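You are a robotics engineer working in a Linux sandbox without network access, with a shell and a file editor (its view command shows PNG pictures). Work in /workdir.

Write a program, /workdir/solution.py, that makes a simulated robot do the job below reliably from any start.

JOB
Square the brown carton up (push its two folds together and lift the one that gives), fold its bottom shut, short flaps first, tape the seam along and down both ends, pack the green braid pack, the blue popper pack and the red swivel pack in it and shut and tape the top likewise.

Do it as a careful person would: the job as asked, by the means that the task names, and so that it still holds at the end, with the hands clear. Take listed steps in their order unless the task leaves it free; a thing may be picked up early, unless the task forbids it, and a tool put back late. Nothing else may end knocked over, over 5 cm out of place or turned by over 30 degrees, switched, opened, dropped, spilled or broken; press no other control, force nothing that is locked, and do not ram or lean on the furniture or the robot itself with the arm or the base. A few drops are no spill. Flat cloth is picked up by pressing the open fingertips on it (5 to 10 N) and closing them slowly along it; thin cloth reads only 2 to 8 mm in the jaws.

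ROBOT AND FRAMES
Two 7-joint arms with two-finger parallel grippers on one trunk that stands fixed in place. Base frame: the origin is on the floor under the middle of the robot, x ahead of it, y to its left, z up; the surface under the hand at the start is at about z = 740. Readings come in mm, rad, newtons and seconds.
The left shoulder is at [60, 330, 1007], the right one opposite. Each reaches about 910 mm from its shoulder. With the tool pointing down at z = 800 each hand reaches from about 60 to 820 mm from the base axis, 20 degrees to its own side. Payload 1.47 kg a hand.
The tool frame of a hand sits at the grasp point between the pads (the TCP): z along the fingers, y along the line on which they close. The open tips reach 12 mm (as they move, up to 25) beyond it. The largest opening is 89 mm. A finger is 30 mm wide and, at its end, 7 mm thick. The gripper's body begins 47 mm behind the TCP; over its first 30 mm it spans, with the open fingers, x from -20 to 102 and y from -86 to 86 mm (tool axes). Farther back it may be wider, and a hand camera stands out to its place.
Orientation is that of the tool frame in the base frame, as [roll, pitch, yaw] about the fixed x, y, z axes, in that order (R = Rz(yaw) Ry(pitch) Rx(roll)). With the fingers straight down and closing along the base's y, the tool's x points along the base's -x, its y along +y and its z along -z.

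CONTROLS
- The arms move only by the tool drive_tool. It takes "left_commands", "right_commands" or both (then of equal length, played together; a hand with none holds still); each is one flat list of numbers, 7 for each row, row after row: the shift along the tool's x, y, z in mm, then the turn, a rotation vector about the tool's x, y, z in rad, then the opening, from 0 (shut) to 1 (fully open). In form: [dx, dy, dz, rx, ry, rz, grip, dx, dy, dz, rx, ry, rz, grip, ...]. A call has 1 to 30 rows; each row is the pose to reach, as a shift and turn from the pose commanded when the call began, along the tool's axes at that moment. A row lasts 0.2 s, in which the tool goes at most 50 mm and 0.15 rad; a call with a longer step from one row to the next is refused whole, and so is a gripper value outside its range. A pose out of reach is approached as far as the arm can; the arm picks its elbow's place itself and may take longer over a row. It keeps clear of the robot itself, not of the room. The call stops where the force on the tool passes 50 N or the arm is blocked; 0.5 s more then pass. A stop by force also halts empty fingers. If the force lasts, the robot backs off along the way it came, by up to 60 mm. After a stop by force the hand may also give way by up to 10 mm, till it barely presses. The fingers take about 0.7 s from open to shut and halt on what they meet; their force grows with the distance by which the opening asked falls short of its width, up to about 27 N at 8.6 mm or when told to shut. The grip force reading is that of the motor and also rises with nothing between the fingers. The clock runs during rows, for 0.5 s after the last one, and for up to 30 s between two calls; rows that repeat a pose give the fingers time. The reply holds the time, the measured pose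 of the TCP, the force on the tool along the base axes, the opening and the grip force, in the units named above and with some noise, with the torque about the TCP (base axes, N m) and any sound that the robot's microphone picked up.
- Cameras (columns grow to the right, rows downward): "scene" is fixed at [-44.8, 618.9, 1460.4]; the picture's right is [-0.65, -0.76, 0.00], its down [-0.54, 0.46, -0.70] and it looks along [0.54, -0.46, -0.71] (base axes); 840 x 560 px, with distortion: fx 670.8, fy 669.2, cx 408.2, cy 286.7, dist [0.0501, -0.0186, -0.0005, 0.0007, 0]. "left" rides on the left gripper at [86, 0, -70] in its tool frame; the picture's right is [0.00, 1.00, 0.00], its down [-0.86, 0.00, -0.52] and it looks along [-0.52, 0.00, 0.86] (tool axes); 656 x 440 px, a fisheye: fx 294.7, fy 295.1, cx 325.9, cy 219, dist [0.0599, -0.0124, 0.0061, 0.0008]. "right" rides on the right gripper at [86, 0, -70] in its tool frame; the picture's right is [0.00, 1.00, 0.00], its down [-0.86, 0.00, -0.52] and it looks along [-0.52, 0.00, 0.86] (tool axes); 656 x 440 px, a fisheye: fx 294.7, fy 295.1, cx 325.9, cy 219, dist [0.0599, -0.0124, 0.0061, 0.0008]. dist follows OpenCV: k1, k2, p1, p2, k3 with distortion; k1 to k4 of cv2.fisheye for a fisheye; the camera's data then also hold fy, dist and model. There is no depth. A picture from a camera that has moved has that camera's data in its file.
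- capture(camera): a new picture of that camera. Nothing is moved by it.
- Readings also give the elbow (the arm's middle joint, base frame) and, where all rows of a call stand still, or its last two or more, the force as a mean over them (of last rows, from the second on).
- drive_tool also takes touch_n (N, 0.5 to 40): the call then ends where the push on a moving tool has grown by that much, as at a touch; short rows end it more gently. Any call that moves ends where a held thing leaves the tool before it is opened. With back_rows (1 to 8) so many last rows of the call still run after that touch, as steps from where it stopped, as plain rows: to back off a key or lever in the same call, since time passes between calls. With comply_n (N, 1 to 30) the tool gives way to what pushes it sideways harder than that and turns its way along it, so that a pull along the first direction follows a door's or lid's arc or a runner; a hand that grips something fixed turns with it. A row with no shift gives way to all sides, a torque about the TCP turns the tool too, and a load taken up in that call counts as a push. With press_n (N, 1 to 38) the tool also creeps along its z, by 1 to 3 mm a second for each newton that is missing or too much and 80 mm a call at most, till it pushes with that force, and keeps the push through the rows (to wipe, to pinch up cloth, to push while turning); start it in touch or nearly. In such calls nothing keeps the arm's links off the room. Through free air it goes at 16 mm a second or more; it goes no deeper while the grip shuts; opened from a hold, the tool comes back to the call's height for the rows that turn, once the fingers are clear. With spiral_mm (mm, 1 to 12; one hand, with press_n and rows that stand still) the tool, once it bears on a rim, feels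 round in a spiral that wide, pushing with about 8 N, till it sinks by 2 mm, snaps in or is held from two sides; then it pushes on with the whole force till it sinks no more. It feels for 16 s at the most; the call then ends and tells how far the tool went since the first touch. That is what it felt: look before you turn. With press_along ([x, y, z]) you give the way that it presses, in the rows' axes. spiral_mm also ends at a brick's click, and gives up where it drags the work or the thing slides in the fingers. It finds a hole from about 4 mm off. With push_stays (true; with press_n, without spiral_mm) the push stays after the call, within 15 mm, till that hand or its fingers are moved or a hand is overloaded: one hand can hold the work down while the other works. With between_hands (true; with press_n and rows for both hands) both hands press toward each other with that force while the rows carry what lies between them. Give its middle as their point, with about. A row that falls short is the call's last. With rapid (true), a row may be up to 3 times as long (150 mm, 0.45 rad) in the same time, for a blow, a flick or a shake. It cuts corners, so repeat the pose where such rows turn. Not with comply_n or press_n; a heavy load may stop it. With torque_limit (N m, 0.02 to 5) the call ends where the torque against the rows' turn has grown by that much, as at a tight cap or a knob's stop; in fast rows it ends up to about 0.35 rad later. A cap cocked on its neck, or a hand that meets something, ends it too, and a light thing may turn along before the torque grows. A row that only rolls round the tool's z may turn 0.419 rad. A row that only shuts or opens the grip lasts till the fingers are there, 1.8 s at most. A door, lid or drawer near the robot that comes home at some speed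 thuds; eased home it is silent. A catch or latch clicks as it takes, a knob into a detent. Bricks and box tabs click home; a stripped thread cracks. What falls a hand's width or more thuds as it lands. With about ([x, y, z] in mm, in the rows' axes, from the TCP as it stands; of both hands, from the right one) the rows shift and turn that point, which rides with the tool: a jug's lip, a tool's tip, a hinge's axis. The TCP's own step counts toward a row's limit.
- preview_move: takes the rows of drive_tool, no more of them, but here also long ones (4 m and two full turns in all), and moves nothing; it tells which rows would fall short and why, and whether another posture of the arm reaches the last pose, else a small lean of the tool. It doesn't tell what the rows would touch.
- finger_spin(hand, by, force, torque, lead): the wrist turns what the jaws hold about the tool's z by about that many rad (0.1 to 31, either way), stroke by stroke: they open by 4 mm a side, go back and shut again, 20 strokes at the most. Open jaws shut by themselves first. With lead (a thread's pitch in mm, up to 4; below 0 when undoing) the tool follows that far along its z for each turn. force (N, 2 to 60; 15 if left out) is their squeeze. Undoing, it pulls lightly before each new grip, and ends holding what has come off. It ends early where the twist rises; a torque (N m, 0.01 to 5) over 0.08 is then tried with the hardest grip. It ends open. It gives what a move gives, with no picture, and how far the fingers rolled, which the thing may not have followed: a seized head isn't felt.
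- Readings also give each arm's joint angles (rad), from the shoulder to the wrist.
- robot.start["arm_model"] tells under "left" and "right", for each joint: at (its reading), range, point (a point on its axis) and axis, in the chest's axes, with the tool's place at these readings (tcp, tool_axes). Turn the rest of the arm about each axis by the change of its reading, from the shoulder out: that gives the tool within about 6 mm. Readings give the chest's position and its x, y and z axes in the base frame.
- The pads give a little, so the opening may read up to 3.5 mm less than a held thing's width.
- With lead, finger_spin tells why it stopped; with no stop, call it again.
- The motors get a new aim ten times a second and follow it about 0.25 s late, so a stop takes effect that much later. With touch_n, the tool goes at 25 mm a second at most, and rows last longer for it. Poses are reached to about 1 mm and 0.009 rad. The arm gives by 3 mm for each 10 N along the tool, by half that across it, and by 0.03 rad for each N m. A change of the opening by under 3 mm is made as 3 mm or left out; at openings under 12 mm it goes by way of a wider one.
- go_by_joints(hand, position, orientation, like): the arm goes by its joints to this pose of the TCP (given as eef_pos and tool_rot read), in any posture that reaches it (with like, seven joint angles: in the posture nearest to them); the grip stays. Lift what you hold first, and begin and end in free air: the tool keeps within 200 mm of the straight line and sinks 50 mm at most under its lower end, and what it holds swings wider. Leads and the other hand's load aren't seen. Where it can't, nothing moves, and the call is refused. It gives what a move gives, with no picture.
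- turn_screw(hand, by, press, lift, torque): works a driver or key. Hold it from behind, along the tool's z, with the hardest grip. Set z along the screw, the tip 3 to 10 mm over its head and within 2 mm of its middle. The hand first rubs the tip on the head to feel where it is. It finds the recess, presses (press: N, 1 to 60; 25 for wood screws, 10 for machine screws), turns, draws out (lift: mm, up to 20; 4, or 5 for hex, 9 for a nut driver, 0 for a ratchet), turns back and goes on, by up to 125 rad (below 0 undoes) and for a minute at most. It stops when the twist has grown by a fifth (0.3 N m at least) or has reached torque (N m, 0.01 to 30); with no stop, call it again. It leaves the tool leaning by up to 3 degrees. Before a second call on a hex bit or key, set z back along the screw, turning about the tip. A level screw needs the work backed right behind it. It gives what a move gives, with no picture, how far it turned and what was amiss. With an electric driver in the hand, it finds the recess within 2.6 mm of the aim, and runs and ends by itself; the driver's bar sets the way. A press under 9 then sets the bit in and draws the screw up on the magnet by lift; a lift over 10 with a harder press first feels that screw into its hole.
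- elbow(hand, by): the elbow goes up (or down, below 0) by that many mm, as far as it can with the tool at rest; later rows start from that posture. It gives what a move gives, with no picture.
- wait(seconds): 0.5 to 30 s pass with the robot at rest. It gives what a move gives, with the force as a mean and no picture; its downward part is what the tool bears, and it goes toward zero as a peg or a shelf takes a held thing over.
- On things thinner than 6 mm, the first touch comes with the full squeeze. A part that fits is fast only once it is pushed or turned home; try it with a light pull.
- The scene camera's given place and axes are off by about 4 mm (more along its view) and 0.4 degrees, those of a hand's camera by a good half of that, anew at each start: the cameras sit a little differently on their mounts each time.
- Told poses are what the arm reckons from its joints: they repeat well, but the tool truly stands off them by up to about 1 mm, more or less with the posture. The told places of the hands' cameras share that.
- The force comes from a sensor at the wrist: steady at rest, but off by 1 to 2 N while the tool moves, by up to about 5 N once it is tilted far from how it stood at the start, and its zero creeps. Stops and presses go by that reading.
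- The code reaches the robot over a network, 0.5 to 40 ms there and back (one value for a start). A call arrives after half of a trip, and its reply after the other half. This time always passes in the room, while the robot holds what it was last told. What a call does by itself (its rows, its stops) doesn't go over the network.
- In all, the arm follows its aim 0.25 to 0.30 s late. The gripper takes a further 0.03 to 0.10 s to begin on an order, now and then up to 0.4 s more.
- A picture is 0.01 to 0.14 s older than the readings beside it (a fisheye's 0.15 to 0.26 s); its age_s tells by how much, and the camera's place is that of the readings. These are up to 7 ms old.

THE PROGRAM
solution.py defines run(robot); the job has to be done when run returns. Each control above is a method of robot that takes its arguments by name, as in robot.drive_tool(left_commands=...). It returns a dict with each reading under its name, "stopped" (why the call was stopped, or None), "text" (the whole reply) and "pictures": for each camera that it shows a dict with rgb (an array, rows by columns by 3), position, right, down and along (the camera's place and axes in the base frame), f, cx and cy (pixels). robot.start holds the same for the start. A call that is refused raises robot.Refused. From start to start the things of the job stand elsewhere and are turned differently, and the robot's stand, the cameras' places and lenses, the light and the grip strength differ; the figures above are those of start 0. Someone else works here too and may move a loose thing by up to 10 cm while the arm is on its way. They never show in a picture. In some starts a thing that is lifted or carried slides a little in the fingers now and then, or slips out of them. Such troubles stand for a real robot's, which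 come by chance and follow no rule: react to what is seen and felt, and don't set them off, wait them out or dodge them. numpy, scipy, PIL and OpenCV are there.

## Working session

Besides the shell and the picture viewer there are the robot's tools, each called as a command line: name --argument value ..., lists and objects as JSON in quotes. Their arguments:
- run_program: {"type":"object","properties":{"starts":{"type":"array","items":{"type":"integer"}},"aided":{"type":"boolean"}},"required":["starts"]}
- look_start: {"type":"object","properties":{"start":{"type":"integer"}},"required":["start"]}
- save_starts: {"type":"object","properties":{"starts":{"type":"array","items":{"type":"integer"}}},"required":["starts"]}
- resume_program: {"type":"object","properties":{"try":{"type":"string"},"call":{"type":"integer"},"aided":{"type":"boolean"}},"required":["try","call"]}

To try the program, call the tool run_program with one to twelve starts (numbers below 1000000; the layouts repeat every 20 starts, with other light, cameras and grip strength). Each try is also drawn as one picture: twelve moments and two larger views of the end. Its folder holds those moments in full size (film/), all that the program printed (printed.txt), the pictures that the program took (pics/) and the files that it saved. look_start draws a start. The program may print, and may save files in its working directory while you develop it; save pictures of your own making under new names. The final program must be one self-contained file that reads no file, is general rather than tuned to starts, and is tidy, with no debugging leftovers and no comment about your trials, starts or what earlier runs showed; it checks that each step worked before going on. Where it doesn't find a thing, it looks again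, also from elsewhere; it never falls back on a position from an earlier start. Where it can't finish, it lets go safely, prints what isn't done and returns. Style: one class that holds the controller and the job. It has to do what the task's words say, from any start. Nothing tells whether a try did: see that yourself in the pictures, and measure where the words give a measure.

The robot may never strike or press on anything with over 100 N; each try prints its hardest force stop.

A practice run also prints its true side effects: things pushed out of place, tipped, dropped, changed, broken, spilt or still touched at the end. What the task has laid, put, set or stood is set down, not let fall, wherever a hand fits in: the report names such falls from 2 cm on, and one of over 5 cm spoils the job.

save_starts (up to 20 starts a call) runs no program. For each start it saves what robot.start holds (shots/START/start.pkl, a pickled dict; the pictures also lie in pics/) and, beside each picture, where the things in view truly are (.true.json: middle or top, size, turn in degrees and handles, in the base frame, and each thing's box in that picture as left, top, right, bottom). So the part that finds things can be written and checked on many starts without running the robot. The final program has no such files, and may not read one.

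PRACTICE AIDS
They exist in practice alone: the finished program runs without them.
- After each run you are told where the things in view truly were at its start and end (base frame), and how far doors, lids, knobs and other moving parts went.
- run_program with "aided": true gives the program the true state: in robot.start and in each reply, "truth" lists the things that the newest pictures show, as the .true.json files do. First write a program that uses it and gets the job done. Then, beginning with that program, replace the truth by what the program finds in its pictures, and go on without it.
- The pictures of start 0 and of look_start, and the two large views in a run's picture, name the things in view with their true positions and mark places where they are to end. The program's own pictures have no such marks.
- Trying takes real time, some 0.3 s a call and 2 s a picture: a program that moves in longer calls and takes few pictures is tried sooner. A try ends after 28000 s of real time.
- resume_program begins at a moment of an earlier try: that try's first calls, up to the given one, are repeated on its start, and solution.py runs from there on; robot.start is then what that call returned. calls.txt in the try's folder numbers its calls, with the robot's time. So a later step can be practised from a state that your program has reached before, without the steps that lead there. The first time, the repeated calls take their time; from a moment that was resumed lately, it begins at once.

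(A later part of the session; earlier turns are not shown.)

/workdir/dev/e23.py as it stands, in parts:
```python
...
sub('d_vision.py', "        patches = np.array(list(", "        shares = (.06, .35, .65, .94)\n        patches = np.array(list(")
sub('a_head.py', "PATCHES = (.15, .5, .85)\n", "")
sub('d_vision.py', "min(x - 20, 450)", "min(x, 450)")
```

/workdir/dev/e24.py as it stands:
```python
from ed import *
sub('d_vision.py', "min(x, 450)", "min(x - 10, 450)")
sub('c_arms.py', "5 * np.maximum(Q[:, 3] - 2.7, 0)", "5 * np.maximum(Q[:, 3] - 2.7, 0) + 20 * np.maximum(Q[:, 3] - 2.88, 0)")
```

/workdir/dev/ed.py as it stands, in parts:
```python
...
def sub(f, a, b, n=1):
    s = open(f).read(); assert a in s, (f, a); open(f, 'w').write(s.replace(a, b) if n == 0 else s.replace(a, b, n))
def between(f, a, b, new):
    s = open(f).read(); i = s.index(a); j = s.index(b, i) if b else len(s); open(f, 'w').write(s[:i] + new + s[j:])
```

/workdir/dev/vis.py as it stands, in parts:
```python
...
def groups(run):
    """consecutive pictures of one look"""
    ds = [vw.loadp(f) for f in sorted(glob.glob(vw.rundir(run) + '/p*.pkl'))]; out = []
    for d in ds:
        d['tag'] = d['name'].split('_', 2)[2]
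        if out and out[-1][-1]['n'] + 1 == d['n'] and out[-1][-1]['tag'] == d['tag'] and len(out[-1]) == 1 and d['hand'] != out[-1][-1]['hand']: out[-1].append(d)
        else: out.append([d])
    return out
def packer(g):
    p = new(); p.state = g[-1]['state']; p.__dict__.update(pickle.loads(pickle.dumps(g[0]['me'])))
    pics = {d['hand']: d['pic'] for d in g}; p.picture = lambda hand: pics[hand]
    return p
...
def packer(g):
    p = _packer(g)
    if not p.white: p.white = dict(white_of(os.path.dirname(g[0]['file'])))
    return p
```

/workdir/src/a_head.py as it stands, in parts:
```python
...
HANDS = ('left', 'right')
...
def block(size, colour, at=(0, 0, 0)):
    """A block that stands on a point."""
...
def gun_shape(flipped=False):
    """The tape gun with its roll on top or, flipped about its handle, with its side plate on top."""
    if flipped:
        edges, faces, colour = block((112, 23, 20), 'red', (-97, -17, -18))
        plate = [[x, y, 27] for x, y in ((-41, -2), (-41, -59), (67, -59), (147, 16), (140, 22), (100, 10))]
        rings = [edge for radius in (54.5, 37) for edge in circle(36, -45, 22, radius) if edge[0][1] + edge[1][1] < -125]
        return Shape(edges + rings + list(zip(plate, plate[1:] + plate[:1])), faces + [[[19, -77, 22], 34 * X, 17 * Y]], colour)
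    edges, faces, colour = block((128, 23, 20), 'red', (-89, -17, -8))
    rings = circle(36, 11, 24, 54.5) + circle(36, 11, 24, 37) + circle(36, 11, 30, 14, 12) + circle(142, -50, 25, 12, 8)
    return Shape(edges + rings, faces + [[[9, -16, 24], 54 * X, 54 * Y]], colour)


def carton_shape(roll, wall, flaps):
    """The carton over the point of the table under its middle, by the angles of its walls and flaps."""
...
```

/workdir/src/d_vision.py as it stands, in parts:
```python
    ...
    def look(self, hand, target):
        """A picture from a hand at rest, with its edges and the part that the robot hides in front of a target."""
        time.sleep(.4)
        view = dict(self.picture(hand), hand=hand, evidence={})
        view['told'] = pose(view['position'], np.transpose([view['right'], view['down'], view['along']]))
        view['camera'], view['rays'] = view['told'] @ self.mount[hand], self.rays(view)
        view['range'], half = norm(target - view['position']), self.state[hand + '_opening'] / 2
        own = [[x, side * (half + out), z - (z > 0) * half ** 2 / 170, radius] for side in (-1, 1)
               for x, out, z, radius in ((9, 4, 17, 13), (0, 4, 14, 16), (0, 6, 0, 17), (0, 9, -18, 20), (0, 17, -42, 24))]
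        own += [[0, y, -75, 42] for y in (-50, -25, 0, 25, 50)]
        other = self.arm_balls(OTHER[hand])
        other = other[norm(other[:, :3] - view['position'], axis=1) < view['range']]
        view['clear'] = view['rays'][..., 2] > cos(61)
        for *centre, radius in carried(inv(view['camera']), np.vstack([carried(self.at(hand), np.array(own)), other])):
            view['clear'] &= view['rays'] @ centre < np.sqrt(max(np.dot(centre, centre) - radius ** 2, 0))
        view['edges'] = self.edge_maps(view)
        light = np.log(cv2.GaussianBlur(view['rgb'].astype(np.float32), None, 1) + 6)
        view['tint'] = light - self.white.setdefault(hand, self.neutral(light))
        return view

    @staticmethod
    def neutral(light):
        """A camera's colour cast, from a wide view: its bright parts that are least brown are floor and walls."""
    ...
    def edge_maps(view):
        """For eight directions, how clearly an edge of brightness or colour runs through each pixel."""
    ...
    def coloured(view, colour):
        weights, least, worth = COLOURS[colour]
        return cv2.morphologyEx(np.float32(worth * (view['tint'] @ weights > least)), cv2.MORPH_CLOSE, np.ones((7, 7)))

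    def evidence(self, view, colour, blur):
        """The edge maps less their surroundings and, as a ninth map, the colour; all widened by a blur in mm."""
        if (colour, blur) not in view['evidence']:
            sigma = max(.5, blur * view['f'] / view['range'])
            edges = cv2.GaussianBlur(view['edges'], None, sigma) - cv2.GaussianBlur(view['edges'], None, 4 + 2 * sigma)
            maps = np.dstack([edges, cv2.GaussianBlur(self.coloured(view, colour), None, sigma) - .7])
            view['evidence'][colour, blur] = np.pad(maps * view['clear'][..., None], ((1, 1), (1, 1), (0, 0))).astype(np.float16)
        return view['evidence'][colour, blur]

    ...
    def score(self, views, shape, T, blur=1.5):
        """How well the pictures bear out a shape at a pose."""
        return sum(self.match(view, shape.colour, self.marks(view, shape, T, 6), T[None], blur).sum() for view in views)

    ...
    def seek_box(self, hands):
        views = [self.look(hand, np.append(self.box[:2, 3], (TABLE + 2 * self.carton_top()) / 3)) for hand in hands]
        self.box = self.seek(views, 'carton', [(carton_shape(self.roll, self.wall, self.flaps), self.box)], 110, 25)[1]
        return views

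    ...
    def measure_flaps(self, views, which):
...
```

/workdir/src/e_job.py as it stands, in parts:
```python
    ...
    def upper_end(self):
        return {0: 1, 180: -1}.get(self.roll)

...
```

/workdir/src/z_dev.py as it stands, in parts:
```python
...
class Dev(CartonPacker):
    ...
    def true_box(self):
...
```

```bash
cd /workdir; cat src/f_tape.py
```

```text
    # ------------------------------------------------------------------ taping

    def with_gun(self, y, z, slope):
        """The left hand's pose that puts the gun's roller over the seam; the handle leads along y, raised by a slope."""
        return self.lid() @ touching([0, y, z], aim(-X, -cos(slope) * Y - sin(slope) * Z), ROLLER) @ self.gun_grasp

    def gun_ready(self):
        return self.with_gun(200, 130, 55)

    def tack_way(self):
        return [self.with_gun(y, z, 55) for y, z in ((40, 100), (5, 25), (5, ROLLER_RADIUS), (100, ROLLER_RADIUS), (170, 100))]

    def strip_way(self):
        end = HALF_LENGTH + ROLLER_RADIUS
        return [self.with_gun(*station) for station in (
            (0, 110, 80), (-end - 25, 60, 90), (-end - 12, -50, 90), (-end, 12, 90), (-90, 12, 85), (60, 12, 48), (end, 12, 28), (end, -50, 28),
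            (end + 80, -10, 35), (end + 70, 100, 50))]

    def gun_place(self, reach):
        """The gun's own place, shifted till it is as far from the shoulder as a slanted grasp needs."""
        home = self.gun if self.gun_home is None else self.gun_home
        return shift(max(reach - norm(home[:2, 3] - (60, 330)), 0) * np.array([.95, .35, 0]), home)

    def grasp_gun(self, way):
        self.set_grip(left=.6)
        way = self.grasp('left', lambda: {'left': way()}, self.find_gun, HANDLE_WIDTH)
        self.gun_home = self.gun if self.gun_home is None else self.gun_home
        return way

    def slide_gun(self, reach):
        """Takes the lying gun from above, slides it to its place and turns it there, with its head away from the carton."""
        def way():
            goal, start = self.gun_place(reach), self.gun @ STEEP_GRASP
            turn = wrap(heading(goal) - 90) - wrap(heading(self.gun) - 90)
            there = [pose((goal @ STEEP_GRASP)[:3, 3], rot(Z, t * turn) @ start[:3, :3]) for t in np.linspace(0, 1, 4)]
            return [shift(130 * Z, start), start, *there, shift(130 * Z, there[-1])]
        if moved(self.gun, self.gun_place(reach), 360) > 25:
            way = self.grasp_gun(way)
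            self.drive({'left': way[2:-1]}, step=8, turn=4)
            self.gun = self.gun_place(reach)
            self.set_grip(left=.6)
            self.drive({'left': way[-1]}, step=15)
            if self.find_gun() > 25:
                raise RuntimeError('the tape gun is not in its place')

    def turn_gun_over(self):
        """Lifts the flipped gun by its tail and rolls it; set down head first, it swivels in the fingers till it lies flat."""
        def way():
            stations = [(-125, 130, 35, 0), (-125, 2, 35, 0), *[(-60, 320, 35, -roll) for roll in (0, 60, 120, 180)], (60, 290, 90, 180),
                        *[(150 - 275 * sin(lean), 275 * cos(lean) - 29, slant, 180) for lean, slant in ((15, 90), (40, 90), (55, 75), (70, 55), (80, 32))],
                        (-150, 130, 32, 180)]
            return [self.gun @ pose([x, -17, z], slanted(slant) @ rot(Z, roll)) for x, z, slant, roll in stations]
        way = self.grasp_gun(way)
        self.load['left'] = NOTHING
        self.drive({'left': way[2:8]}, step=20)
        self.drive({'left': way[8:-1]}, step=8, turn=4)
        self.load['left'], self.flipped = None, False
        self.set_grip(left=.6)
        self.drive({'left': way[-1]}, step=15)
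        self.travel('left', [self.gun @ shift(130 * Z, STEEP_GRASP)])
        self.find_gun()

    def lay_gun(self, reach):
        """Puts a gun right that has fallen or lies amiss."""
        if self.flipped:
            self.slide_gun(580)
            self.turn_gun_over()
        self.slide_gun(reach)

    def take_gun(self):
        def way():
            if moved(self.gun, self.gun_place(510)) > 45:
                raise RuntimeError('the tape gun has been moved')
            grasp = self.gun @ GUN_GRASP
            return [shift(130 * Z, grasp), grasp, shift(260 * Z, grasp), self.gun_ready()]
        self.gun_grasp = GUN_GRASP
        way = self.grasp_gun(way)
        self.load['left'] = carried(inv(GUN_GRASP), GUN_BALLS)
        self.nudge('left', 30 * Z, step=6)
        self.drive({'left': way[2]}, step=20)
        self.check_gun()

    def is_tacked(self):
        view, = self.watch(['right'])
        tacked = np.median([self.tape_contrast(view, y) for y in (45, 60, 75)]) > LEAST_CONTRAST
        self.flaps[self.upper_end()][2:] = 90 if tacked else 51
        return tacked

    def is_taped(self):
        """Glare may hide the tape on the lid from one of the cameras."""
        views = self.watch()
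        lid = [max(self.tape_contrast(view, y) for view in views) for y in range(-100, 101, 50)]
        ends = [self.tape_contrast(view, SIDE[view['hand']] * HALF_LENGTH, -30) for view in views]
        return min(lid + ends) > LEAST_CONTRAST

    def tape(self, roll):
        """The right hand holds the carton whenever the gun moves near it."""
        self.lay_gun(510)
        self.turn_to(roll, TAPING_YAW)
        if not (self.attempt and self.is_taped()):
            self.take_gun()
            if not self.is_tacked():
                self.tack()
                if not self.is_tacked():
                    raise RuntimeError('the tape does not keep the flaps shut')
            self.lay_strip()
            self.put_back('left')
            self.find_gun()
            self.let_up()
            if not self.is_taped():
                raise RuntimeError('the tape does not reach along the seam and down both ends')

    def hold_down(self, holder, obstacles, force):
        """Presses on the flaps with the right hand, whose pose at a height over them the holder gives."""
        flaps = self.carton_top() - self.lid()[2, 3]
        self.set_grip(right=.65)
        self.approach(lambda: {'right': [holder(flaps + 65), holder(0)]}, lambda: self.find_box(['right']), obstacles)
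        self.drive({'right': holder(flaps + 12)}, step=20)
        self.drive({'right': holder(4)}, step=6)
        self.press('right', force)
        if abs((self.at('right') - holder(0))[2, 3]) > 7:
            raise RuntimeError('the flaps do not shut')

    def let_up(self):
        if (self.at('right') - self.lid())[2, 3] < 60:
            self.nudge('right', 20 * Z, step=4)
            self.nudge('right', [-40, -40, 110], step=20, loose=True)

    def sweep_of(self, way):
        """Balls that fill the left arm and the gun along a way."""
        return self.balls('left', self.postures('left', way, NOTHING)[1][0]).reshape(-1, 4)

    def tack(self):
        """Holds the long flaps shut and tapes them together beside the hand."""
        def holder(up):
            return self.lid() @ touching([0, -75, up], rot(X, 30) @ aim(-Z, -Y), (15, 0, 20))
        self.hold_down(holder, self.sweep_of(self.tack_way()), 14)
        self.travel('left', [self.gun_ready(), *self.tack_way()])
        self.check_gun()
        way = self.tack_way()
        self.travel('left', way)
        self.drive({'left': way[1]}, step=20, rest=1)
        if not self.push('left', -Z, 7, 25):
            raise RuntimeError('the roller did not meet the flaps')
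        self.nudge('left', way[3][:3, 3] - way[2][:3, 3], step=5)
        self.nudge('left', 15 * Z, step=5)
        self.drive({'left': [way[4], self.gun_ready()]}, step=15, loose=True)
        self.let_up()
        self.flaps[self.upper_end()][:] = 90

    def lay_strip(self):
        """Holds the carton and lays one strip up one end, along the seam and down the other end."""
        def holder(up):
            return self.lid() @ touching([72, -70, up], rot(Z, -22) @ rot(Y, 29) @ UPRIGHT, (15, 0, 20))

        def offset(y, z, slope):
            return self.box[:3, :3].T @ (self.aimed['left'] - self.with_gun(y, z, slope))[:3, 3]
        self.hold_down(holder, self.sweep_of(self.strip_way()), 20)
        self.travel('left', self.strip_way())
        self.check_gun()
        way, seam, end, bite = self.strip_way(), self.box[:3, 1], HALF_LENGTH + ROLLER_RADIUS, 5
        self.drive({'left': way[:2]})
        self.drive({'left': way[2]}, step=15, rest=1)
        zero = self.force('left')
        if not self.push('left', seam, 5.5, 35, give=1.6):
            raise RuntimeError('the roller did not meet the end wall')
        deep = offset(-end, -50, 90)[1]
        self.drive({'left': [self.with_gun(deep - end, -4, 90), self.with_gun(deep + 6 - end, 6, 90),
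                             self.with_gun(-100, ROLLER_RADIUS - bite, 87)]}, step=4)
        for y, slope in ((-40, 72), (30, 55), (HALF_LENGTH - 25, 36), (HALF_LENGTH - 5, 30)):
            bite += np.clip(.7 * (7 - self.pushing('left', -Z, zero)), -4, 4)
            self.drive({'left': self.with_gun(y, ROLLER_RADIUS - bite, slope)}, step=5)
        self.drive({'left': [self.with_gun(end - 3, ROLLER_RADIUS - bite, 28), self.with_gun(end + 8, 2, 28),
                             self.with_gun(end + 8, -20, 28)]}, step=4, rest=1)     # pressed higher up, it would catch on the wall's rim
        zero = self.force('left')
        for _ in range(2):
            if not self.push('left', -seam, 5.5, 30, zero, give=1.6):
                raise RuntimeError('the roller did not meet the other end wall')
            self.nudge('left', -16 * Z, step=4)
        self.nudge('left', 25 * seam, step=5)
        self.drive({'left': way[-2:]}, step=15, loose=True)

    # ------------------------------------------------------------------ packing

    def room_beside(self, colour, packs, at=0, span=40):
        """How far the other packs keep from the sides of a pack, within a span of a place along it."""
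        others = [outline(T, self.size[other]) for other, T in packs.items() if other != colour]
        x, y, _ = place(inv(packs[colour]), np.reshape(others, (-1, 3))).T
        return np.abs(y[np.abs(x - at) < span]).min(initial=999) - self.size[colour][1] / 2

    def on_pack(self, colour):
        """Of the right hand's two poses on a pack, half a turn apart, the one that suits its berth and spares the carton."""
        def merit(grasp):
            return grasp[:3, 0] @ rot(Z, BERTHS[colour].turn / 3)[:, 0] + min(self.carton_gap(carried(grasp, GRIPPER_BALLS)[None])[0], 25) / 5
        return max([self.packs[colour] @ pose(0 * Z, rot(Z, half)) @ self.in_hand(colour) for half in (0, 180)], key=merit)

    def make_way(self, colour):
        """Sets the carton aside if it stands in the hand's way to a pack."""
        balls = carried(self.on_pack(colour), GRIPPER_BALLS)
        if self.carton_gap(balls[None])[0] < 15:
            shifts = np.array(sorted(itertools.product((0, 30, 60), range(-80, 81, 20), [0], [0]), key=norm))
            self.carry(shift(shifts[np.argmax(np.minimum(self.carton_gap(balls - shifts[:, None]), 35)), :3], self.box))

    def free_pack(self, colour):
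        """Makes room for a finger beside a pack, by sliding it or its neighbour aside."""
        for by, which, end in itertools.product(sorted(range(-70, 71, 10), key=abs), self.packs, (-1, 1)):
            after, at = {**self.packs, which: self.packs[which] @ pose(by * Y)}, end * (self.size[which][0] / 2 - 3)
            rooms = [self.room_beside(which, packs, at, 18) for packs in (self.packs, after)]
            rooms += [self.room_beside(which, after, 0, abs(at) + 6) + 10, self.room_beside(colour, after) - 8]
            if min(rooms) > FINGER_ROOM and (after[which][2, 3] < BOARD - 1 or self.on_board(after[which], 10)):
                return self.slide_pack(which, at, by)
        raise RuntimeError(f'no room beside the {colour} pack')

    def slide_pack(self, colour, at, by):
        """Takes a pack by an end that stands out and slides it sideways."""
        def plan():
            grasp = touching([at, 0, height - 15], aim(-Z, -at * X), (0, 0, 22))
            return {'right': [self.packs[colour] @ shift([0, y, z], grasp) for y, z in ((0, 130), (0, 0), (by, 0), (by, 130))]}
        _, width, height = self.size[colour]
        self.set_grip(right=(width + 13) / 89)
        way = self.grasp('right', plan, lambda: self.find_pack(colour), width)
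        self.drive({'right': way[2]}, step=5)
        self.set_grip(right=(width + 13) / 89)
        self.drive({'right': way[3]}, step=15)
        self.packs[colour] = self.packs[colour] @ pose(by * Y)
        self.find_pack(colour)

    def in_hand(self, colour):
        (length, _, height), berth = self.size[colour], BERTHS[colour]
        return touching([-berth.ahead * length / PACKS[colour][0], 0, height - 15], rot(Y, berth.lean) @ UPRIGHT, (0, 0, 22))

    def entry(self, colour):
        """The right hand's way from over the carton, where it leans toward its shoulder, to just over a pack's berth."""
        (turn, lean, x, y, _), grasp = BERTHS[colour], self.in_hand(colour)
        low, rim = FLOOR + grasp[2, 3], HALF_HEIGHT + LONG_HINGE[2] + LONG_FLAP
        if turn:
            stations = ((0, .7 * y, rim + 60), (0, .7 * y, rim), (0, .7 * y, low + 50), (0, y, low + 46), (0, y, low + 4))
        else:       # across the seam the camera just fits between the long flaps: it goes in first and leans on the far one
            stations = [(x + aside, y, z) for aside, z in ((-6, rim + 60), (-7, rim), (-8, rim - 55), (-8, rim - 73), (8, rim - 74),
                                                           (8, rim - 90), (0, rim - 100), (0, low + 4))]
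        return [self.box @ pose(station, rot(X, 10 * (k == 0)) @ rot(Z, turn) @ grasp[:3, :3]) for k, station in enumerate(stations)]

    def take_pack(self, colour):
        def plan():
            grasp, entry = self.on_pack(colour), self.entry(colour)
            if self.room_beside(colour, self.packs) < FINGER_ROOM or self.carton_gap(carried(grasp, GRIPPER_BALLS)[None])[0] < 10:
                raise RuntimeError(f'no room beside the {colour} pack')
            return {'right': [shift(130 * Z, grasp), grasp, shift(220 * Z, grasp), shift(15 * Z, entry[0]), entry[1], entry[-1]]}
        self.make_way(colour)
        if self.room_beside(colour, self.packs) < FINGER_ROOM + 3:
            self.free_pack(colour)
        length, width, _ = self.size[colour]
        self.set_grip(right=(width + 13) / 89)
        way = self.grasp('right', plan, lambda: self.find_pack(colour), width)
        self.lifted = colour
        self.load['right'] = carried(inv(self.in_hand(colour)), np.array([[x, 0, 15, 26] for x in (26 - length / 2, length / 2 - 26)]))
        self.nudge('right', 20 * Z, step=6)
        self.drive({'right': way[2]}, step=25)

    def put_in(self, colour):
        """Sets the held pack down on the carton's floor or, if that has failed twice, on a pack that lies in its berth."""
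        way = self.entry(colour)
        self.travel('right', [shift(15 * Z, way[0]), way[1], way[-1]])
        self.find_box()
        way = self.entry(colour)
        self.drive({'right': way[0]})
        if self.drive({'right': way[1:]}, step=5, touch_n=6) and (self.at('right') - way[-1])[2, 3] > (10 if self.attempt < 2 else 40):
            raise RuntimeError('the hand did not get into the carton')
        if not self.push('right', -Z, 2.5, 20):
            raise RuntimeError("the carton's floor was not felt")
        self.load['right'] = None
        self.set_grip(right=(self.size[colour][1] + 6) / 89)
        self.nudge('right', 25 * Z, step=6)
        self.drive({'right': [shift((way[1] - self.aimed['right'])[2, 3] * Z, self.aimed['right']), way[0]]}, step=12, loose=True)

    def in_carton(self, colour):
        """Whether the cameras see 12 square cm of a pack's colour inside the carton."""
        views = self.watch()
        inside = place(self.box, list(itertools.product(range(-75, 76, 10), range(-110, 111, 10), [FLOOR + 25])))
        return max(np.count_nonzero(self.sample(view, self.coloured(view, colour) * view['clear'], inside)) for view in views) > 12

    def pack(self, colour):
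        """A pack that has slipped from the fingers may lie in the carton already."""
        if not (self.attempt and self.in_carton(colour)):
            self.take_pack(colour)
            self.put_in(colour)
            if not self.in_carton(colour):
                raise RuntimeError(f'the {colour} pack is not seen in the carton')
        del self.packs[colour]
```

```bash
cd /workdir; cat src/z_dev.py; cat dev/s1.py dev/b2.py dev/vis.py dev/sm; ls dev; df -h /workdir | tail -1
```

```text
import pickle, time, traceback, base64
LOG = open('log.txt', 'w')
def log(*a): print(*a, file=LOG, flush=True)
KEEP = 'grip load back spot box board roll wall flaps gun gun_grasp gun_home flipped packs size lifted taken_from aimed arm_model chest mount white'.split()
NAMES = {'green': 'green braid pack', 'blue': 'blue popper pack', 'red': 'red swivel pack'}

class Dev(CartonPacker):
    def __init__(self, robot):
        self.saved = pickle.loads(base64.b64decode(RESUME)) if RESUME else None
        if self.saved: robot.start['arm_model'] = self.saved['arm_model']; robot.start.setdefault('chest position', self.saved['chest'])
        super().__init__(robot)
        self.n = 0; self.nfail = 0; self.truth = {}; self.fresh = {}; self.npic = 0; self.step = ''
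        if self.saved: self.__dict__.update(self.saved); self.white = self.white or {h: np.array(w) for h, w in WHITE.items()}
        for t in robot.start.get('truth') or []: self.truth[t['name']] = t
        if AGAIN > 1 and self.gun_home is None: self.gun_home = self.gun

    def who(self):
        st = [f for f in traceback.extract_stack()[:-2] if f.name not in ('call', 'drive', 'nudge', 'run', '<lambda>', '<module>', 'work', 'move', 'who', 'persist', 'logged', 'press', '<listcomp>', '_run_code')]
        return '/'.join(f'{f.name[:12]}' for f in st[-2:]) + f':{st[-1].lineno}'

    def call(self, control, **a):
        t0 = time.time()
        try: r = super().call(control, **a)
        except self.robot.Refused as e:
            log('   REFUSED', control, str(e)[:150]); raise
        self.n += 1
        for t in r.get('truth') or []: self.truth[t['name']] = self.fresh[t['name']] = t
        if control != 'capture' and (control != 'go_by_joints' or r['stopped']):
            L = self.state
            extra = ' | '.join(l for l in r['text'].split('\n') if not l.startswith(('left_', 'right_', 'chest', 'time', 'left joints', 'right joints', 'stops so far')))
            extra = __import__("re").sub("hardest press of base, trunk or arm so far: (\\d+) N", r"h\1", extra)
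            extra = extra.replace("the force on the tool changed by as much as was asked; the commanded pose now lies on the row's line, as far along as the tool got", 'touch')
            hands = [h for h in HANDS if h + '_commands' in a or a.get('hand') == h or control == 'wait' or (L[h + '_ft_force'][2] > 5)]
            log(f'{self.n} {L["time"]:.0f}s', control[:2], self.who(), *['%s%s f%s o%.0f' % (h[0].upper(), np.round(L[h + '_eef_pos']).astype(int).tolist(), np.round(L[h + '_ft_force'], 1).tolist(), L[h + '_opening']) for h in hands], self.angles(), extra[:170])
        return r

    def angles(self):
        t = self.truth
        if 'brown carton' not in t: return ''
        g = lambda n: '%.0f' % abs(t['brown carton ' + n]['now']) if 'brown carton ' + n in t else '?'
        c = t['brown carton']; e = 'top' if self.roll == 0 else 'bottom'
        s = 'w%s %s %s %d/%d' % (g('left wall'), ','.join(g(f'{s} {e} flap') for s in ('right', 'left', 'back', 'front')), np.array(c['centre']).astype(int).tolist(), c['yaw'] + 90, c['tilt'])
        if s == getattr(self, 'lasts', ''): return ''
        self.lasts = s
        return '<' + s + '>'

    def travel(self, hand, way, obstacles=NOTHING):
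        super().travel(hand, way, obstacles)
        c = self.follow(hand, self.joints(hand)[None], way, np.vstack([self.arm_balls(OTHER[hand]), obstacles]))[0][0]
        if c > 2: log('   COST %.1f' % c, hand, np.degrees(self.joints(hand)).round().astype(int).tolist())

    def route(self, hand, target, around, attempt):
        t0 = time.process_time(); r = super().route(hand, target, around, attempt)
        log('   route' if r else '   NOROUTE', hand, attempt, len(r), np.degrees(self.joints(hand)).round().astype(int).tolist(), np.degrees(target).round().astype(int).tolist(), '%.1fs' % (time.process_time() - t0))
        return r

    def swing(self, hand, route):
        ok = super().swing(hand, route)
        if not ok: log('   SWINGFAIL', hand, np.degrees(self.joints(hand)).round().astype(int).tolist())
        return ok

    def in_reach(self, hand, way):
        rows = [v for T in way for v in self.row(hand, T)]
        t = self.robot.preview_move(**{hand + '_commands': rows})['text']; self.n += 1
        if 'fall short' in t and 'joint 7' not in t: log('   preview', t[:120])
        return 'fall short' not in t

    def picture(self, hand):
        r = self.call('capture', camera=hand); p = r['pictures'][hand]
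        self.npic += 1
        d = dict(p); d['rgb'] = cv2.imencode('.png', p['rgb'])[1]
        tag = [f.name for f in traceback.extract_stack() if f.name.startswith(('find_', 'check_', 'watch', 'survey'))]
        pickle.dump(dict(pic=d, hand=hand, n=self.n, truth=r.get('truth'), state={k: v for k, v in self.state.items() if k not in ('pictures', 'truth', 'text')}, step=self.step, who=[f.name for f in traceback.extract_stack()][-6:], me={k: getattr(self, k) for k in KEEP}), open(f'p{self.npic:03d}_{hand}_{tag[0] if tag else ""}.pkl', 'wb'))
        return p

    def work(self):
        for k, (name, step) in enumerate(self.steps()):
            if self.saved and k < self.saved['k']: continue
            if k > LAST: break
            self.step = name
            pickle.dump(dict({a: getattr(self, a) for a in KEEP}, k=k, n=self.n, truth=self.truth), open(f's{k:02d}.state', 'wb'))
            log('==', k, name, 'call', self.n)
            if AGAIN and self.saved and k == self.saved['k']:
                def step(real=step):
                    if not self.attempt: raise RuntimeError('resumed')
                    real()
            if self.persist(lambda: self.logged(step)):
                self.let_go(); print('GAVE UP', name); return
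        else: print('done')

    def logged(self, step, *a):
        try: return step(*a)
        except (RuntimeError, self.robot.Refused) as e:
            log('FAILED', self.step, e); print('FAILED', self.step, 'call', self.n, str(e)[:90]); self.nfail += 1
            if self.nfail > FAILS: raise SystemExit
            raise

    def survey(self): self.logged(super().survey)

    def let_go(self): self.logged(super().let_go)

    def look(self, hand, target):
        if getattr(self, 'looked', 0) != self.n: self.fresh = {}
        v = super().look(hand, target); self.looked = self.n
        return v

    def calibrate(self, views):
        super().calibrate(views)
        log('   mount', *[np.append(m[:3, 3], np.degrees(Rotation.from_matrix(m[:3, :3]).as_rotvec())).round(2).tolist() for m in self.mount.values()])

    def off(self, name, T, TT):
        if TT is None: return ''
        e = inv(TT) @ T; a = wrap(heading(e), 180); bad = norm(e[:3, 3]) > 5 or abs(a) > 2.5
        return ('VISBAD ' if bad else '') + 'err %.1f %.1f %.1f %.1f' % (*e[:3, 3], a)

    def true_pose(self, name, z):
        t = self.fresh.get(name)
        return t and flat_pose(*t['centre'][:2], t['yaw'], t['centre'][2] - z)

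    def true_box(self):
        t = self.fresh; wall = self.wall
        for n in ('left wall', 'right wall'):
            if 'brown carton ' + n in t: wall = t['brown carton ' + n]['now']
        c = t.get('brown carton') or t.get('brown carton inside')
        if not c: return None
        yaw = wrap(c['yaw'] + 90, 180); R = rot(Z, yaw) @ rot(Y, self.roll)
        F = np.array(c['centre']) if 'brown carton' in t else c['top'] - R @ [-86.7, 0, -44.3]
        return flat_pose(*(F + R @ [-1.7 - 85 * sin(wall), -85 * cos(wall), 0])[:2], yaw)

    def seek(self, views, name, guesses, reach, turn):
        try: k, T = super().seek(views, name, guesses, reach, turn)
        except RuntimeError as e: log('   not found', name); raise
        c = name.split()[0]
        TT = self.true_pose(NAMES[c], PACKS[c][2] / 2) if c in NAMES else self.true_pose('red tape gun', 0) if c == 'tape' else self.true_pose('order board', 7) if c == 'board' else self.true_box()
        log('   seek', name, k, T[:3, 3].round().astype(int).tolist(), '%.0f sup %.3f' % (heading(T), self.support(views, guesses[k][0], T)), self.off(name, T, TT))
        return k, T

    def log_box(self, what, views):
        e = self.upper_end()
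        log('  ', what, self.box[:2, 3].round().astype(int).tolist(), '%.1f' % heading(self.box), 'w%.0f' % self.wall, self.flaps[e].astype(int).tolist() if e else '', 'sup %.3f' % self.support(views, carton_shape(self.roll, self.wall, self.flaps), self.box), self.off('box', self.box, self.true_box()), self.angles())

    def seek_box(self, hands):
        old = self.box; views = super().seek_box(hands)
        if moved(old, self.box) > 10: log('   MOVED box', (inv(old) @ self.box)[:2, 3].round(), round(heading(self.box) - heading(old)))
        if not any(f.name == 'watch' for f in traceback.extract_stack()): self.log_box('box', views)
        return views

    def watch(self, hands=HANDS, measure=None):
        views = super().watch(hands, measure); self.log_box('watch', views); return views

    def find_things(self, views):
        for t in self.truth.values(): self.fresh.setdefault(t['name'], t)
        super().find_things(views); log('   spot', self.spot.round(), 'back', np.round(self.back))

    def find_again(self, views):
        super().find_again(views); log('   sizes', self.size)

    def in_carton(self, colour):
        r = super().in_carton(colour); t = self.fresh.get(NAMES[colour])
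        log('   in carton', colour, r, t and (place(inv(self.box), t['centre']).round().tolist(), round(wrap(t['yaw'] - heading(self.box), 180)), t.get('tilt'))); return r

    def tape_contrast(self, view, y, z=0):
        c = super().tape_contrast(view, y, z); self.cs = getattr(self, 'cs', []) + [round(float(c), 2)]; return c

    def is_tacked(self):
        self.cs = []; r = super().is_tacked(); log('   tape', self.cs, r); return r

    def is_taped(self):
        self.cs = []; r = super().is_taped(); log('   tape', self.cs, r); return r

    def find_gun(self):
        d = super().find_gun()
        if d > 8: log('   MOVED gun %.0f' % d); print('moved gun %.0f' % d)
        return d

    def find_pack(self, colour):
        d = super().find_pack(colour); log('   room %.0f' % self.room_beside(colour, self.packs), 'carton %.0f' % self.carton_gap(carried(self.on_pack(colour), GRIPPER_BALLS)[None])[0])
        if d > 8: log('   MOVED', colour, round(d)); print('moved', colour, round(d))
        return d

    def check_gun(self):
        super().check_gun(); G = self.at('left') @ inv(self.gun_grasp); D = GUN_GRASP @ inv(self.gun_grasp); s = ''
        g = self.fresh.get('red tape gun')
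        if g and g.get('handles'):
            c, h = place(inv(G), g['centre']), place(inv(G), g['handles'][0]); a = np.degrees(np.arctan2(h[2] - c[2], c[0] - h[0]))
            s = 'err %s pitch %.1f roller z %.1f' % (c.round(1).tolist(), a, c[2] - 142 * sin(a))
        log('   gun in hand', D[:3, 3].round(1).tolist(), '%.1f' % np.degrees(np.arcsin(-D[2, 0])), s)

    def entry(self, colour):
        t = self.fresh.get(NAMES[colour])
        if t and self.load['right'] is not None and self.looked == self.n and getattr(self, 'said', 0) != self.n:
            self.said = self.n; log('   pack in hand', place(self.in_hand(colour) @ inv(self.at('right')), t['centre']).round(1).tolist(), 'tilt', t.get('tilt'))
        return super().entry(colour)


def run(robot):
    try: Dev(robot).work()
    except SystemExit: print('STOPPED')
from t10 import *
import resource
for run in sys.argv[1:]:
    ds = [vw.get(run, k) for k in range(1, 9)]; views = []; white = {}
    for d in ds:
        p = packer([d]); views.append(p.look(d['hand'], np.array([520, p.at(d['hand'])[1, 3], 740.])))
    p.calibrate(views); t0 = time.time(); print('rss', resource.getrusage(0).ru_maxrss // 1024, 'MB', flush=True)
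    seek = p.seek
    def s(views, name, *a):
        r = seek(views, name, *a); print(name, '%.1fs' % (time.time() - t0), resource.getrusage(0).ru_maxrss // 1024, 'MB', flush=True); return r
from t10 import *
ims = []
for k in (47, 48, 49):
    d = vw.get('50s27', k); p = packer([d]); v = p.look('left', p.gun[:3, 3]); sh = gun_shape(True); TT = tp(d, 'red tape gun', -2) @ pose([0, 34, 0])
    T = p.seek([v], 'g', [(sh, p.gun)], 110, 40)[1]; print(k, err(TT, T), p.score([v], sh, TT), p.score([v], sh, T))
    if k < 49: im = draw(p, v, sh, TT, sp=3); ims.append(draw(p, v, sh, T, (255, 0, 255), im, sp=3))
for g in groups('50s25'):
    if g[0]['tag'] == 'watch' and g[0]['step'] == 'folding the bottom': last = g if 'last' not in dir() or g[0]['n'] < 205 else last
g = last; p = packer(g); print(g[0]['name'], p.flaps); views = p.seek_box(HANDS); TT, w, fl = true_box(g, p.roll, 90, p.flaps); print(fl)
for a in (0, 9, 18, 30, 42, 48, 51, 54, 57, 63):
    p.flaps[-1][3] = a; print(a, [round(p.score([v], carton_shape(p.roll, 90, p.flaps), p.box, 2)) for v in views], end='; ')
p.flaps[-1][3] = 9
for v in views: ims.append(draw(p, v, carton_shape(p.roll, 90, p.flaps), p.box, (255, 0, 255), sp=4))
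vw.tile(ims)
from off import *
import vw, cv2, os
time.sleep = lambda s: None
def groups(run):
    """consecutive pictures of one look"""
    ds = [vw.loadp(f) for f in sorted(glob.glob(vw.rundir(run) + '/p*.pkl'))]; out = []
    for d in ds:
        d['tag'] = d['name'].split('_', 2)[2]
        if out and out[-1][-1]['n'] + 1 == d['n'] and out[-1][-1]['tag'] == d['tag'] and len(out[-1]) == 1 and d['hand'] != out[-1][-1]['hand']: out[-1].append(d)
        else: out.append([d])
    return out
def packer(g):
    p = new(); p.state = g[-1]['state']; p.__dict__.update(pickle.loads(pickle.dumps(g[0]['me'])))
    pics = {d['hand']: d['pic'] for d in g}; p.picture = lambda hand: pics[hand]
    return p
def truths(g): return {t['name']: t for d in g for t in d['truth'] or []}
def true_box(g, roll, wall, flaps):
    t = truths(g); flaps = {e: f.copy() for e, f in flaps.items()}
    for n in ('left wall', 'right wall'):
        if 'brown carton ' + n in t: wall = t['brown carton ' + n]['now']
    for end, e in ((-1, 'bottom'), (1, 'top')):
        for k, s in enumerate(('right', 'left', 'back', 'front')):
            if f'brown carton {s} {e} flap' in t: flaps[end][k] = t[f'brown carton {s} {e} flap']['now']
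    if 'brown carton' in t: c = t['brown carton']; F = np.array(c['centre']); R = rot(Z, wrap(c['yaw'] + 90, 180)) @ rot(Y, roll)
    elif 'brown carton inside' in t: c = t['brown carton inside']; R = rot(Z, wrap(c['yaw'] + 90, 180)) @ rot(Y, roll); F = c['top'] - R @ [-86.7, 0, -44.3]
    else: return None, wall, flaps
    m = F + R @ [-1.7 - 85 * sin(wall), -85 * cos(wall), 0]
    return flat_pose(*m[:2], wrap(c['yaw'] + 90, 180)), wall, flaps
def draw(p, view, shape, T, col=(0, 255, 0), im=None, s=1, sp=5):
    if im is None:
        im = view['rgb'][..., ::-1].copy(); im[~view['clear']] = im[~view['clear']] // 2 + np.uint8([60, 0, 0])
        im = cv2.resize(im, None, fx=s, fy=s, interpolation=cv2.INTER_CUBIC)
    P, runs, w = p.marks(view, shape, T, sp); u, v = p.pixels(view, *place(inv(view['camera']) @ T, P).T)
    for a, b in zip(u, v): cv2.circle(im, (int(round((a + .5) * s - .5)), int(round((b + .5) * s - .5))), 1 if s > 1 else 0, col, -1)
    return im
def mount_of(run):
    f = vw.rundir(run) + '/mount.pkl'
    if not os.path.exists(f):
        views = []
        for g in groups(run):
            p = packer(g)
            for d in g:
                if len(views) < 2 or d['n'] % 2: v = p.look(d['hand'], np.array([450, 100, 800.])); del v['edges'], v['tint']; views.append(v)
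        p.calibrate(views[:18]); pickle.dump(p.mount, open(f, 'wb'))
    return pickle.load(open(f, 'rb'))
def mstr(m): return ' | '.join(str(np.append(m[h][:3, 3], np.degrees(Rotation.from_matrix(m[h][:3, :3]).as_rotvec())).round(2).tolist()) for h in HANDS)
_packer = packer; _white = {}
def white_of(folder):
    if folder not in _white:
        ds = [vw.loadp(sorted(glob.glob(f'{folder}/p*_{h}_*.pkl'))[0]) for h in HANDS]
        _white[folder] = {d['hand']: CartonPacker.neutral(np.log(cv2.GaussianBlur(d['pic']['rgb'].astype(np.float32), None, 1) + 6)) for d in ds}
    return _white[folder]
def packer(g):
    p = _packer(g)
    if not p.white: p.white = dict(white_of(os.path.dirname(g[0]['file'])))
    return p
#!/bin/bash
# sm RUN [pattern]: the notable lines of each try
for d in /workdir/runs/$(printf %03d $1)_*; do echo "#### $(basename $d)"; grep -E "${2:-FAILED|VISBAD|MOVED|COST|NOROUTE|SWINGFAIL|not found|tape \[}" $d/log.txt | cut -c1-${3:-190}; grep -A12 Traceback $d/printed.txt | tail -n 4; done
b1.py
b2.py
base.py
crop.py
e1.py
e10.py
e11.py
e12.py
e13.py
e14.py
e15.py
e16.py
e17.py
e18.py
e19.py
e2.py
e20.py
e21.py
e22.py
e23.py
e24.py
e3.py
e4.py
e5.py
e6.py
e7.py
e8.py
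e9.py
ed.py
ends.py
ev.py
ev2.py
ev3.py
ev4.py
ev5.py
ev6.py
exp.py
g1.py
g2.py
g3.py
g4.py
g5.py
g6.py
gun.py
k1.py
k2.py
k3.py
kin.py
lay.py
lg
mk.sh
off.py
r3.py
r4.py
reg.py
reg2.py
s1.py
sm
t1.py
t10.py
t11.py
t12.py
t13.py
t14.py
t15.py
t2.py
t3.py
t4.py
t5.py
t6.py
t7.py
t8.py
t9.py
tools.py
vis.py
vw.py
x1.py
x2.py
/dev/vda        252G  4.9G   77G   6% /
```

```bash
cd /workdir/dev; cat ed.py; cat > e25.py <<'EOF'
from ed import *
sub('d_vision.py', """        view['edges'] = self.edge_maps(view)
""", "")
between('d_vision.py', "        if (colour, blur) not in view['evidence']:", "    @staticmethod\n    def in_sight", """        if 'edges' not in view:
            view['edges'] = self.edge_maps(view)
        if view['evidence'].get(blur, [None])[0] != colour:
            sigma = max(.5, blur * view['f'] / view['range'])
            edges = cv2.GaussianBlur(view['edges'], None, sigma) - cv2.GaussianBlur(view['edges'], None, 4 + 2 * sigma)
            maps = np.dstack([edges, cv2.GaussianBlur(self.coloured(view, colour), None, sigma) - .7])
            view['evidence'][blur] = colour, np.pad(np.float16(maps * view['clear'][..., None]), ((1, 1), (1, 1), (0, 0)))
        return view['evidence'][blur][1]

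""")
sub('d_vision.py', "A picture from a hand at rest, with its edges and the part that the robot hides in front of a target.", "A picture from a hand at rest, with its colours and the part that the robot hides in front of a target.")
sub('a_head.py', """        edges, faces, colour = block((112, 23, 20), 'red', (-97, -17, -18))
""", """        edges, faces, colour = block((90, 23, 20), 'red', (-108, -17, -18))
        edges = [edge for edge in edges if edge[0][0] < -100]       # the handle's front end lies under the plate
""")
EOF
python3 e25.py; sed -n 1,30p off.py; cat t10.py | head -40
```

```text
import os
os.chdir('/workdir/src')
def sub(f, a, b, n=1):
    s = open(f).read(); assert a in s, (f, a); open(f, 'w').write(s.replace(a, b) if n == 0 else s.replace(a, b, n))
def between(f, a, b, new):
    s = open(f).read(); i = s.index(a); j = s.index(b, i) if b else len(s); open(f, 'w').write(s[:i] + new + s[j:])
import sys, glob, pickle, numpy as np
exec(''.join(open(p).read() for p in sorted(glob.glob('/workdir/src/[a-g]_*.py'))))
class FakeRobot:
    start = pickle.load(open('/workdir/shots/17/start.pkl', 'rb'))
    class Refused(Exception): pass
def new(): return CartonPacker(FakeRobot())
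import os
for _kv in os.environ.get('SET', '').split(';'):
    if _kv: exec(_kv)
from vis import *
def tp(d, name, z):
    t = {t['name']: t for t in d['truth']}.get(name)
    return t and flat_pose(*t['centre'][:2], t['yaw'], t['centre'][2] - z)
def err(TT, T):
    if TT is None: return '(%.0f %.0f %.0f)' % (*T[:2, 3], heading(T))
    e = inv(TT) @ T; return '%.1f %.1f %.1f %.1f' % (*e[:3, 3], wrap(heading(e), 180))
if __name__ == '__main__':
    ims = []
    d = vw.get('40s0', 54); p = packer([d]); v = p.look('right', p.packs['green'][:3, 3])
    TT = tp(d, 'green braid pack', 15); sh = block(PACKS['green'], 'green')
    print('true', p.score([v], sh, TT), p.support([v], sh, TT), 'known', err(TT, p.packs['green']))
    for level in (BOARD, TABLE):
        T = p.fit([v], sh, flat_pose(*p.packs['green'][:2, 3], 0, level), (110, 110, 0, 0, 0, 90)); print(err(TT, T), p.score([v], sh, T), p.support([v], sh, T))
    B = tp(d, 'order board', 7); print('board', err(B, p.board)); T = p.fit([v], block(BOARD_SIZE, 'white'), p.board, (110, 110, 0, 0, 0, 30)); print(err(B, T), p.support([v], block(BOARD_SIZE, 'white'), T))
    ims.append(draw(p, v, sh, TT, s=1))
    for c in ('green', 'white'): ims.append(np.dstack([p.coloured(v, c) * 255] * 3).astype(np.uint8))
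    d = vw.get('40s12', 32); p = packer([d]); v = p.look('left', p.gun[:3, 3]); TT = tp(d, 'red tape gun', 0); sh = gun_shape()
    print('gun true', p.score([v], sh, TT), p.support([v], sh, TT), err(TT, p.gun))
    T = p.fit([v], sh, p.gun, (110, 110, 0, 0, 0, 40)); print(err(TT, T), p.score([v], sh, T), p.support([v], sh, T))
    im = draw(p, v, sh, TT, sp=3); ims.append(draw(p, v, sh, T, (255, 0, 255), im, sp=3))
    vw.tile(ims)
```

```bash
cd /workdir/dev; export OMP_NUM_THREADS=1; timeout 280 python3 s1.py 50s23 & timeout 280 python3 b2.py; wait
```

```text
rss 236 MB
carton 4.7s 365 MB
tape gun 6.4s 380 MB
47 0.2 0.1 0.0 -0.0 244.19307442425054 243.79004299036845
48 0.2 -2.6 0.0 -1.2 117.63799397869907 143.97268079977266
49 0.1 0.3 0.0 0.0 250.53504373787808 252.5752597187161
50s25 033_left_watch {-1: array([88., 88., 51., 51.]), 1: array([0., 0., 0., 0.])}
{-1: array([88.4, 88.4, 53.1, 52.5]), 1: array([-0. , -0. ,  0. , -0.1])}
0 [359, 404]; 9 [416, 463]; 18 [319, 359]; 30 [331, 369]; 42 [330, 368]; 48 [340, 364]; 51 [406, 421]; 54 [415, 437]; 57 [370, 409]; 63 [349, 369]; green pack 7.7s 380 MB
blue pack 9.4s 380 MB
red pack 10.6s 380 MB
board 11.9s 380 MB
[438.12343282 100.        ] :	  795928 kB
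```

```bash
cd /workdir/dev; cat > e26.py <<'EOF'
from ed import *
between('d_vision.py', "    def measure_flaps(self, views, which):", "    def tape_contrast", '''    def measure_flaps(self, views, which):
        """Angles near the expected one count double, as a flap's rim at another angle may line up with some other edge."""
        flaps = self.flaps[self.upper_end()]
        for k in which:
            angles, scores = np.arange(0, 91 if k < 2 else 67, 3), []
            weights = 1 + (np.abs(angles - flaps[k]) < 12)
            for angle in angles:
                flaps[k] = angle
                scores.append(self.score(views, carton_shape(self.roll, 90, self.flaps), self.box, 2))
            flaps[k] = angles[np.argmax((scores - np.median(scores)) * weights)]

''')
EOF
python3 e26.py; cat > f1.py <<'EOF'
from t10 import *
for run in sys.argv[1:]:
    out = []
    for g in groups(run):
        if g[0]['tag'] == 'watch' and g[0]['step'].startswith('folding') and 'fold' in g[0]['who'][-6:] and 'carry' not in g[0]['who'] and len(g) == 2:
            p = packer(g); e = p.upper_end(); known = p.flaps[e].copy(); which = [0, 1] if known[2] < 10 else [2, 3]
            views = p.seek_box(HANDS); TT, w, fl = true_box(g, p.roll, 90, p.flaps)
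            p.measure_flaps(views, which); a = p.flaps[e][which].copy()
            p.flaps[e][which] = 30 if which[0] == 0 else 20; p.measure_flaps(views, which); b = p.flaps[e][which].copy()
            out.append('%s %s %s' % tuple(np.round(v).astype(int).tolist() for v in (fl[e][which], a, b)))
    print(run, ' | '.join(out), flush=True)
EOF
export OMP_NUM_THREADS=1; timeout 500 python3 f1.py 50s25 50s20 50s21 50s22 50s24 & timeout 500 python3 f1.py 50s26 50s28 50s30 50s32 49s9; wait
```

```text
50s25 
50s26 
50s20 
50s28 
50s21 
50s30 
50s22 
50s32 
50s24 
49s9 
```

```bash
cd /workdir/dev; export OMP_NUM_THREADS=1; python3 - <<'EOF'
from t10 import *
for g in groups('50s25')[8:24]: print(g[0]['name'], len(g), g[0]['step'], g[0]['who'])
EOF
```

```text
50s25 009_left_find_box 2 squaring the carton ['find_box', 'seek_box', 'seek_box', 'look', 'look', 'picture']
50s25 011_left_watch 2 squaring the carton ['watch', 'seek_box', 'seek_box', 'look', 'look', 'picture']
50s25 013_left_find_box 2 folding the bottom ['find_box', 'seek_box', 'seek_box', 'look', 'look', 'picture']
50s25 015_left_watch 2 folding the bottom ['watch', 'seek_box', 'seek_box', 'look', 'look', 'picture']
50s25 017_left_find_box 2 folding the bottom ['find_box', 'seek_box', 'seek_box', 'look', 'look', 'picture']
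50s25 019_left_watch 2 folding the bottom ['watch', 'seek_box', 'seek_box', 'look', 'look', 'picture']
50s25 021_left_find_box 2 folding the bottom ['find_box', 'seek_box', 'seek_box', 'look', 'look', 'picture']
50s25 023_left_find_box 2 folding the bottom ['find_box', 'seek_box', 'seek_box', 'look', 'look', 'picture']
50s25 025_left_watch 2 folding the bottom ['watch', 'seek_box', 'seek_box', 'look', 'look', 'picture']
50s25 027_left_find_box 2 folding the bottom ['find_box', 'seek_box', 'seek_box', 'look', 'look', 'picture']
50s25 029_left_watch 2 folding the bottom ['watch', 'seek_box', 'seek_box', 'look', 'look', 'picture']
50s25 031_left_find_box 2 folding the bottom ['find_box', 'seek_box', 'seek_box', 'look', 'look', 'picture']
50s25 033_left_watch 2 folding the bottom ['watch', 'seek_box', 'seek_box', 'look', 'look', 'picture']
50s25 035_right_survey 1 folding the bottom ['survey', 'logged', 'survey', 'look', 'look', 'picture']
50s25 036_right_survey 1 folding the bottom ['survey', 'logged', 'survey', 'look', 'look', 'picture']
50s25 037_left_survey 1 folding the bottom ['survey', 'logged', 'survey', 'look', 'look', 'picture']
```

```bash
cd /workdir/dev; sed -i "s/ and 'fold' in g\[0\]\['who'\]\[-6:\] and 'carry' not in g\[0\]\['who'\] and len(g) == 2:/ and len(g) == 2 and g[0]['me']['roll'] in (0, 180) and g[0]['me']['flaps'][1 if g[0]['me']['roll'] == 0 else -1].any():/" f1.py; export OMP_NUM_THREADS=1; timeout 500 python3 f1.py 50s25 50s20 50s21 50s22 50s24 & timeout 500 python3 f1.py 50s26 50s28 50s30 50s32 49s9; wait
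```

```text
50s26 [72, 72] [72, 72] [72, 72] | [53, 51] [54, 51] [9, 12] | [71, 72] [72, 72] [72, 72] | [51, 53] [51, 54] [51, 54]
50s25 [72, 72] [72, 72] [72, 72] | [53, 51] [54, 51] [54, 9] | [53, 52] [54, 54] [54, 9] | [53, 52] [54, 54] [54, 9] | [53, 52] [54, 54] [54, 54] | [71, 72] [72, 72] [72, 72] | [51, 52] [51, 54] [51, 54]
50s20 [72, 72] [72, 72] [72, 72] | [53, 51] [54, 51] [54, 51] | [72, 72] [72, 72] [72, 72] | [50, 53] [51, 54] [51, 54]
50s28 [72, 72] [72, 72] [72, 72] | [53, 51] [54, 51] [18, 9] | [73, 72] [72, 72] [72, 72] | [52, 52] [51, 51] [51, 51]
50s30 [72, 72] [72, 72] [72, 72] | [53, 51] [54, 51] [21, 9] | [72, 74] [75, 75] [75, 75] | [51, 53] [51, 54] [51, 54]
50s21 [72, 73] [72, 72] [72, 72] | [53, 52] [54, 54] [54, 9] | [70, 72] [72, 72] [72, 72] | [51, 52] [51, 51] [51, 51]
50s32 [73, 72] [72, 72] [72, 72] | [53, 51] [54, 51] [21, 9] | [72, 72] [72, 72] [72, 72] | [52, 52] [51, 54] [51, 54]
50s22 [72, 72] [72, 72] [72, 72] | [53, 52] [54, 51] [21, 9] | [73, 73] [75, 72] [75, 72] | [52, 53] [51, 54] [51, 54]
49s9 [72, 72] [72, 72] [72, 72] | [53, 51] [54, 51] [54, 9] | [72, 71] [72, 72] [72, 72] | [51, 53] [51, 54] [51, 54]
50s24 [72, 72] [72, 72] [72, 72] | [53, 51] [54, 51] [54, 51] | [71, 72] [72, 72] [72, 72] | [51, 52] [51, 54] [51, 54]
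```

```bash
cd /workdir/dev; cat > f2.py <<'EOF'
from t10 import *
for run in sys.argv[1:]:
    out = []
    for g in groups(run):
        if g[0]['tag'] == 'watch' and g[0]['step'].startswith('folding') and len(g) == 2 and g[0]['me']['roll'] in (0, 180):
            p = packer(g); e = p.upper_end(); known = p.flaps[e].copy()
            if known[2] > 10: continue
            which = [0, 1] if known[0] < 10 else [2, 3]
            p.flaps[e][:] = (74, 74, 0, 0) if which[0] == 0 else (88, 88, 51, 51)
            try: views = p.seek_box(HANDS)
            except RuntimeError: out.append('nf'); continue
            TT, w, fl = true_box(g, p.roll, 90, p.flaps)
            p.measure_flaps(views, which); a = p.flaps[e][which].copy()
            out.append('%s %s' % tuple(np.round(v).astype(int).tolist() for v in (fl[e][which], a)))
    print(run, ' | '.join(out), flush=True)
EOF
export OMP_NUM_THREADS=1; timeout 500 python3 f2.py 50s25 50s20 50s21 50s22 50s24 & timeout 500 python3 f2.py 50s26 50s28 50s30 50s32 49s9; wait
```

```text
50s25 [0, 0] [3, 0] | [0, 0] [0, 0] | [0, -1] [0, 0]
50s26 [0, 0] [3, 0] | [0, 0] [0, 0] | [0, -1] [0, 0]
50s20 [0, 0] [3, 0] | [0, 0] [15, 15] | [0, -1] [3, 0]
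50s28 [0, 0] [0, 0] | [0, 0] [12, 15] | [0, -1] [0, 0]
50s30 [0, 0] [3, 0] | [-2, -2] [0, 0] | [0, -1] [15, 57]
50s21 [0, 0] [0, 0] | [0, 0] [0, 0] | [0, -1] [0, 0]
50s32 [0, 0] [3, 0] | [0, 0] [9, 15] | [0, -1] [60, 60]
50s22 [0, 0] [3, 0] | [0, 0] [15, 15] | [0, -1] [0, 0]
49s9 [0, 0] [3, 0] | [0, 0] [0, 0] | [0, -1] [0, 0]
50s24 [0, 0] [3, 0] | [0, 0] [6, 15] | [0, -1] [0, 0]
```

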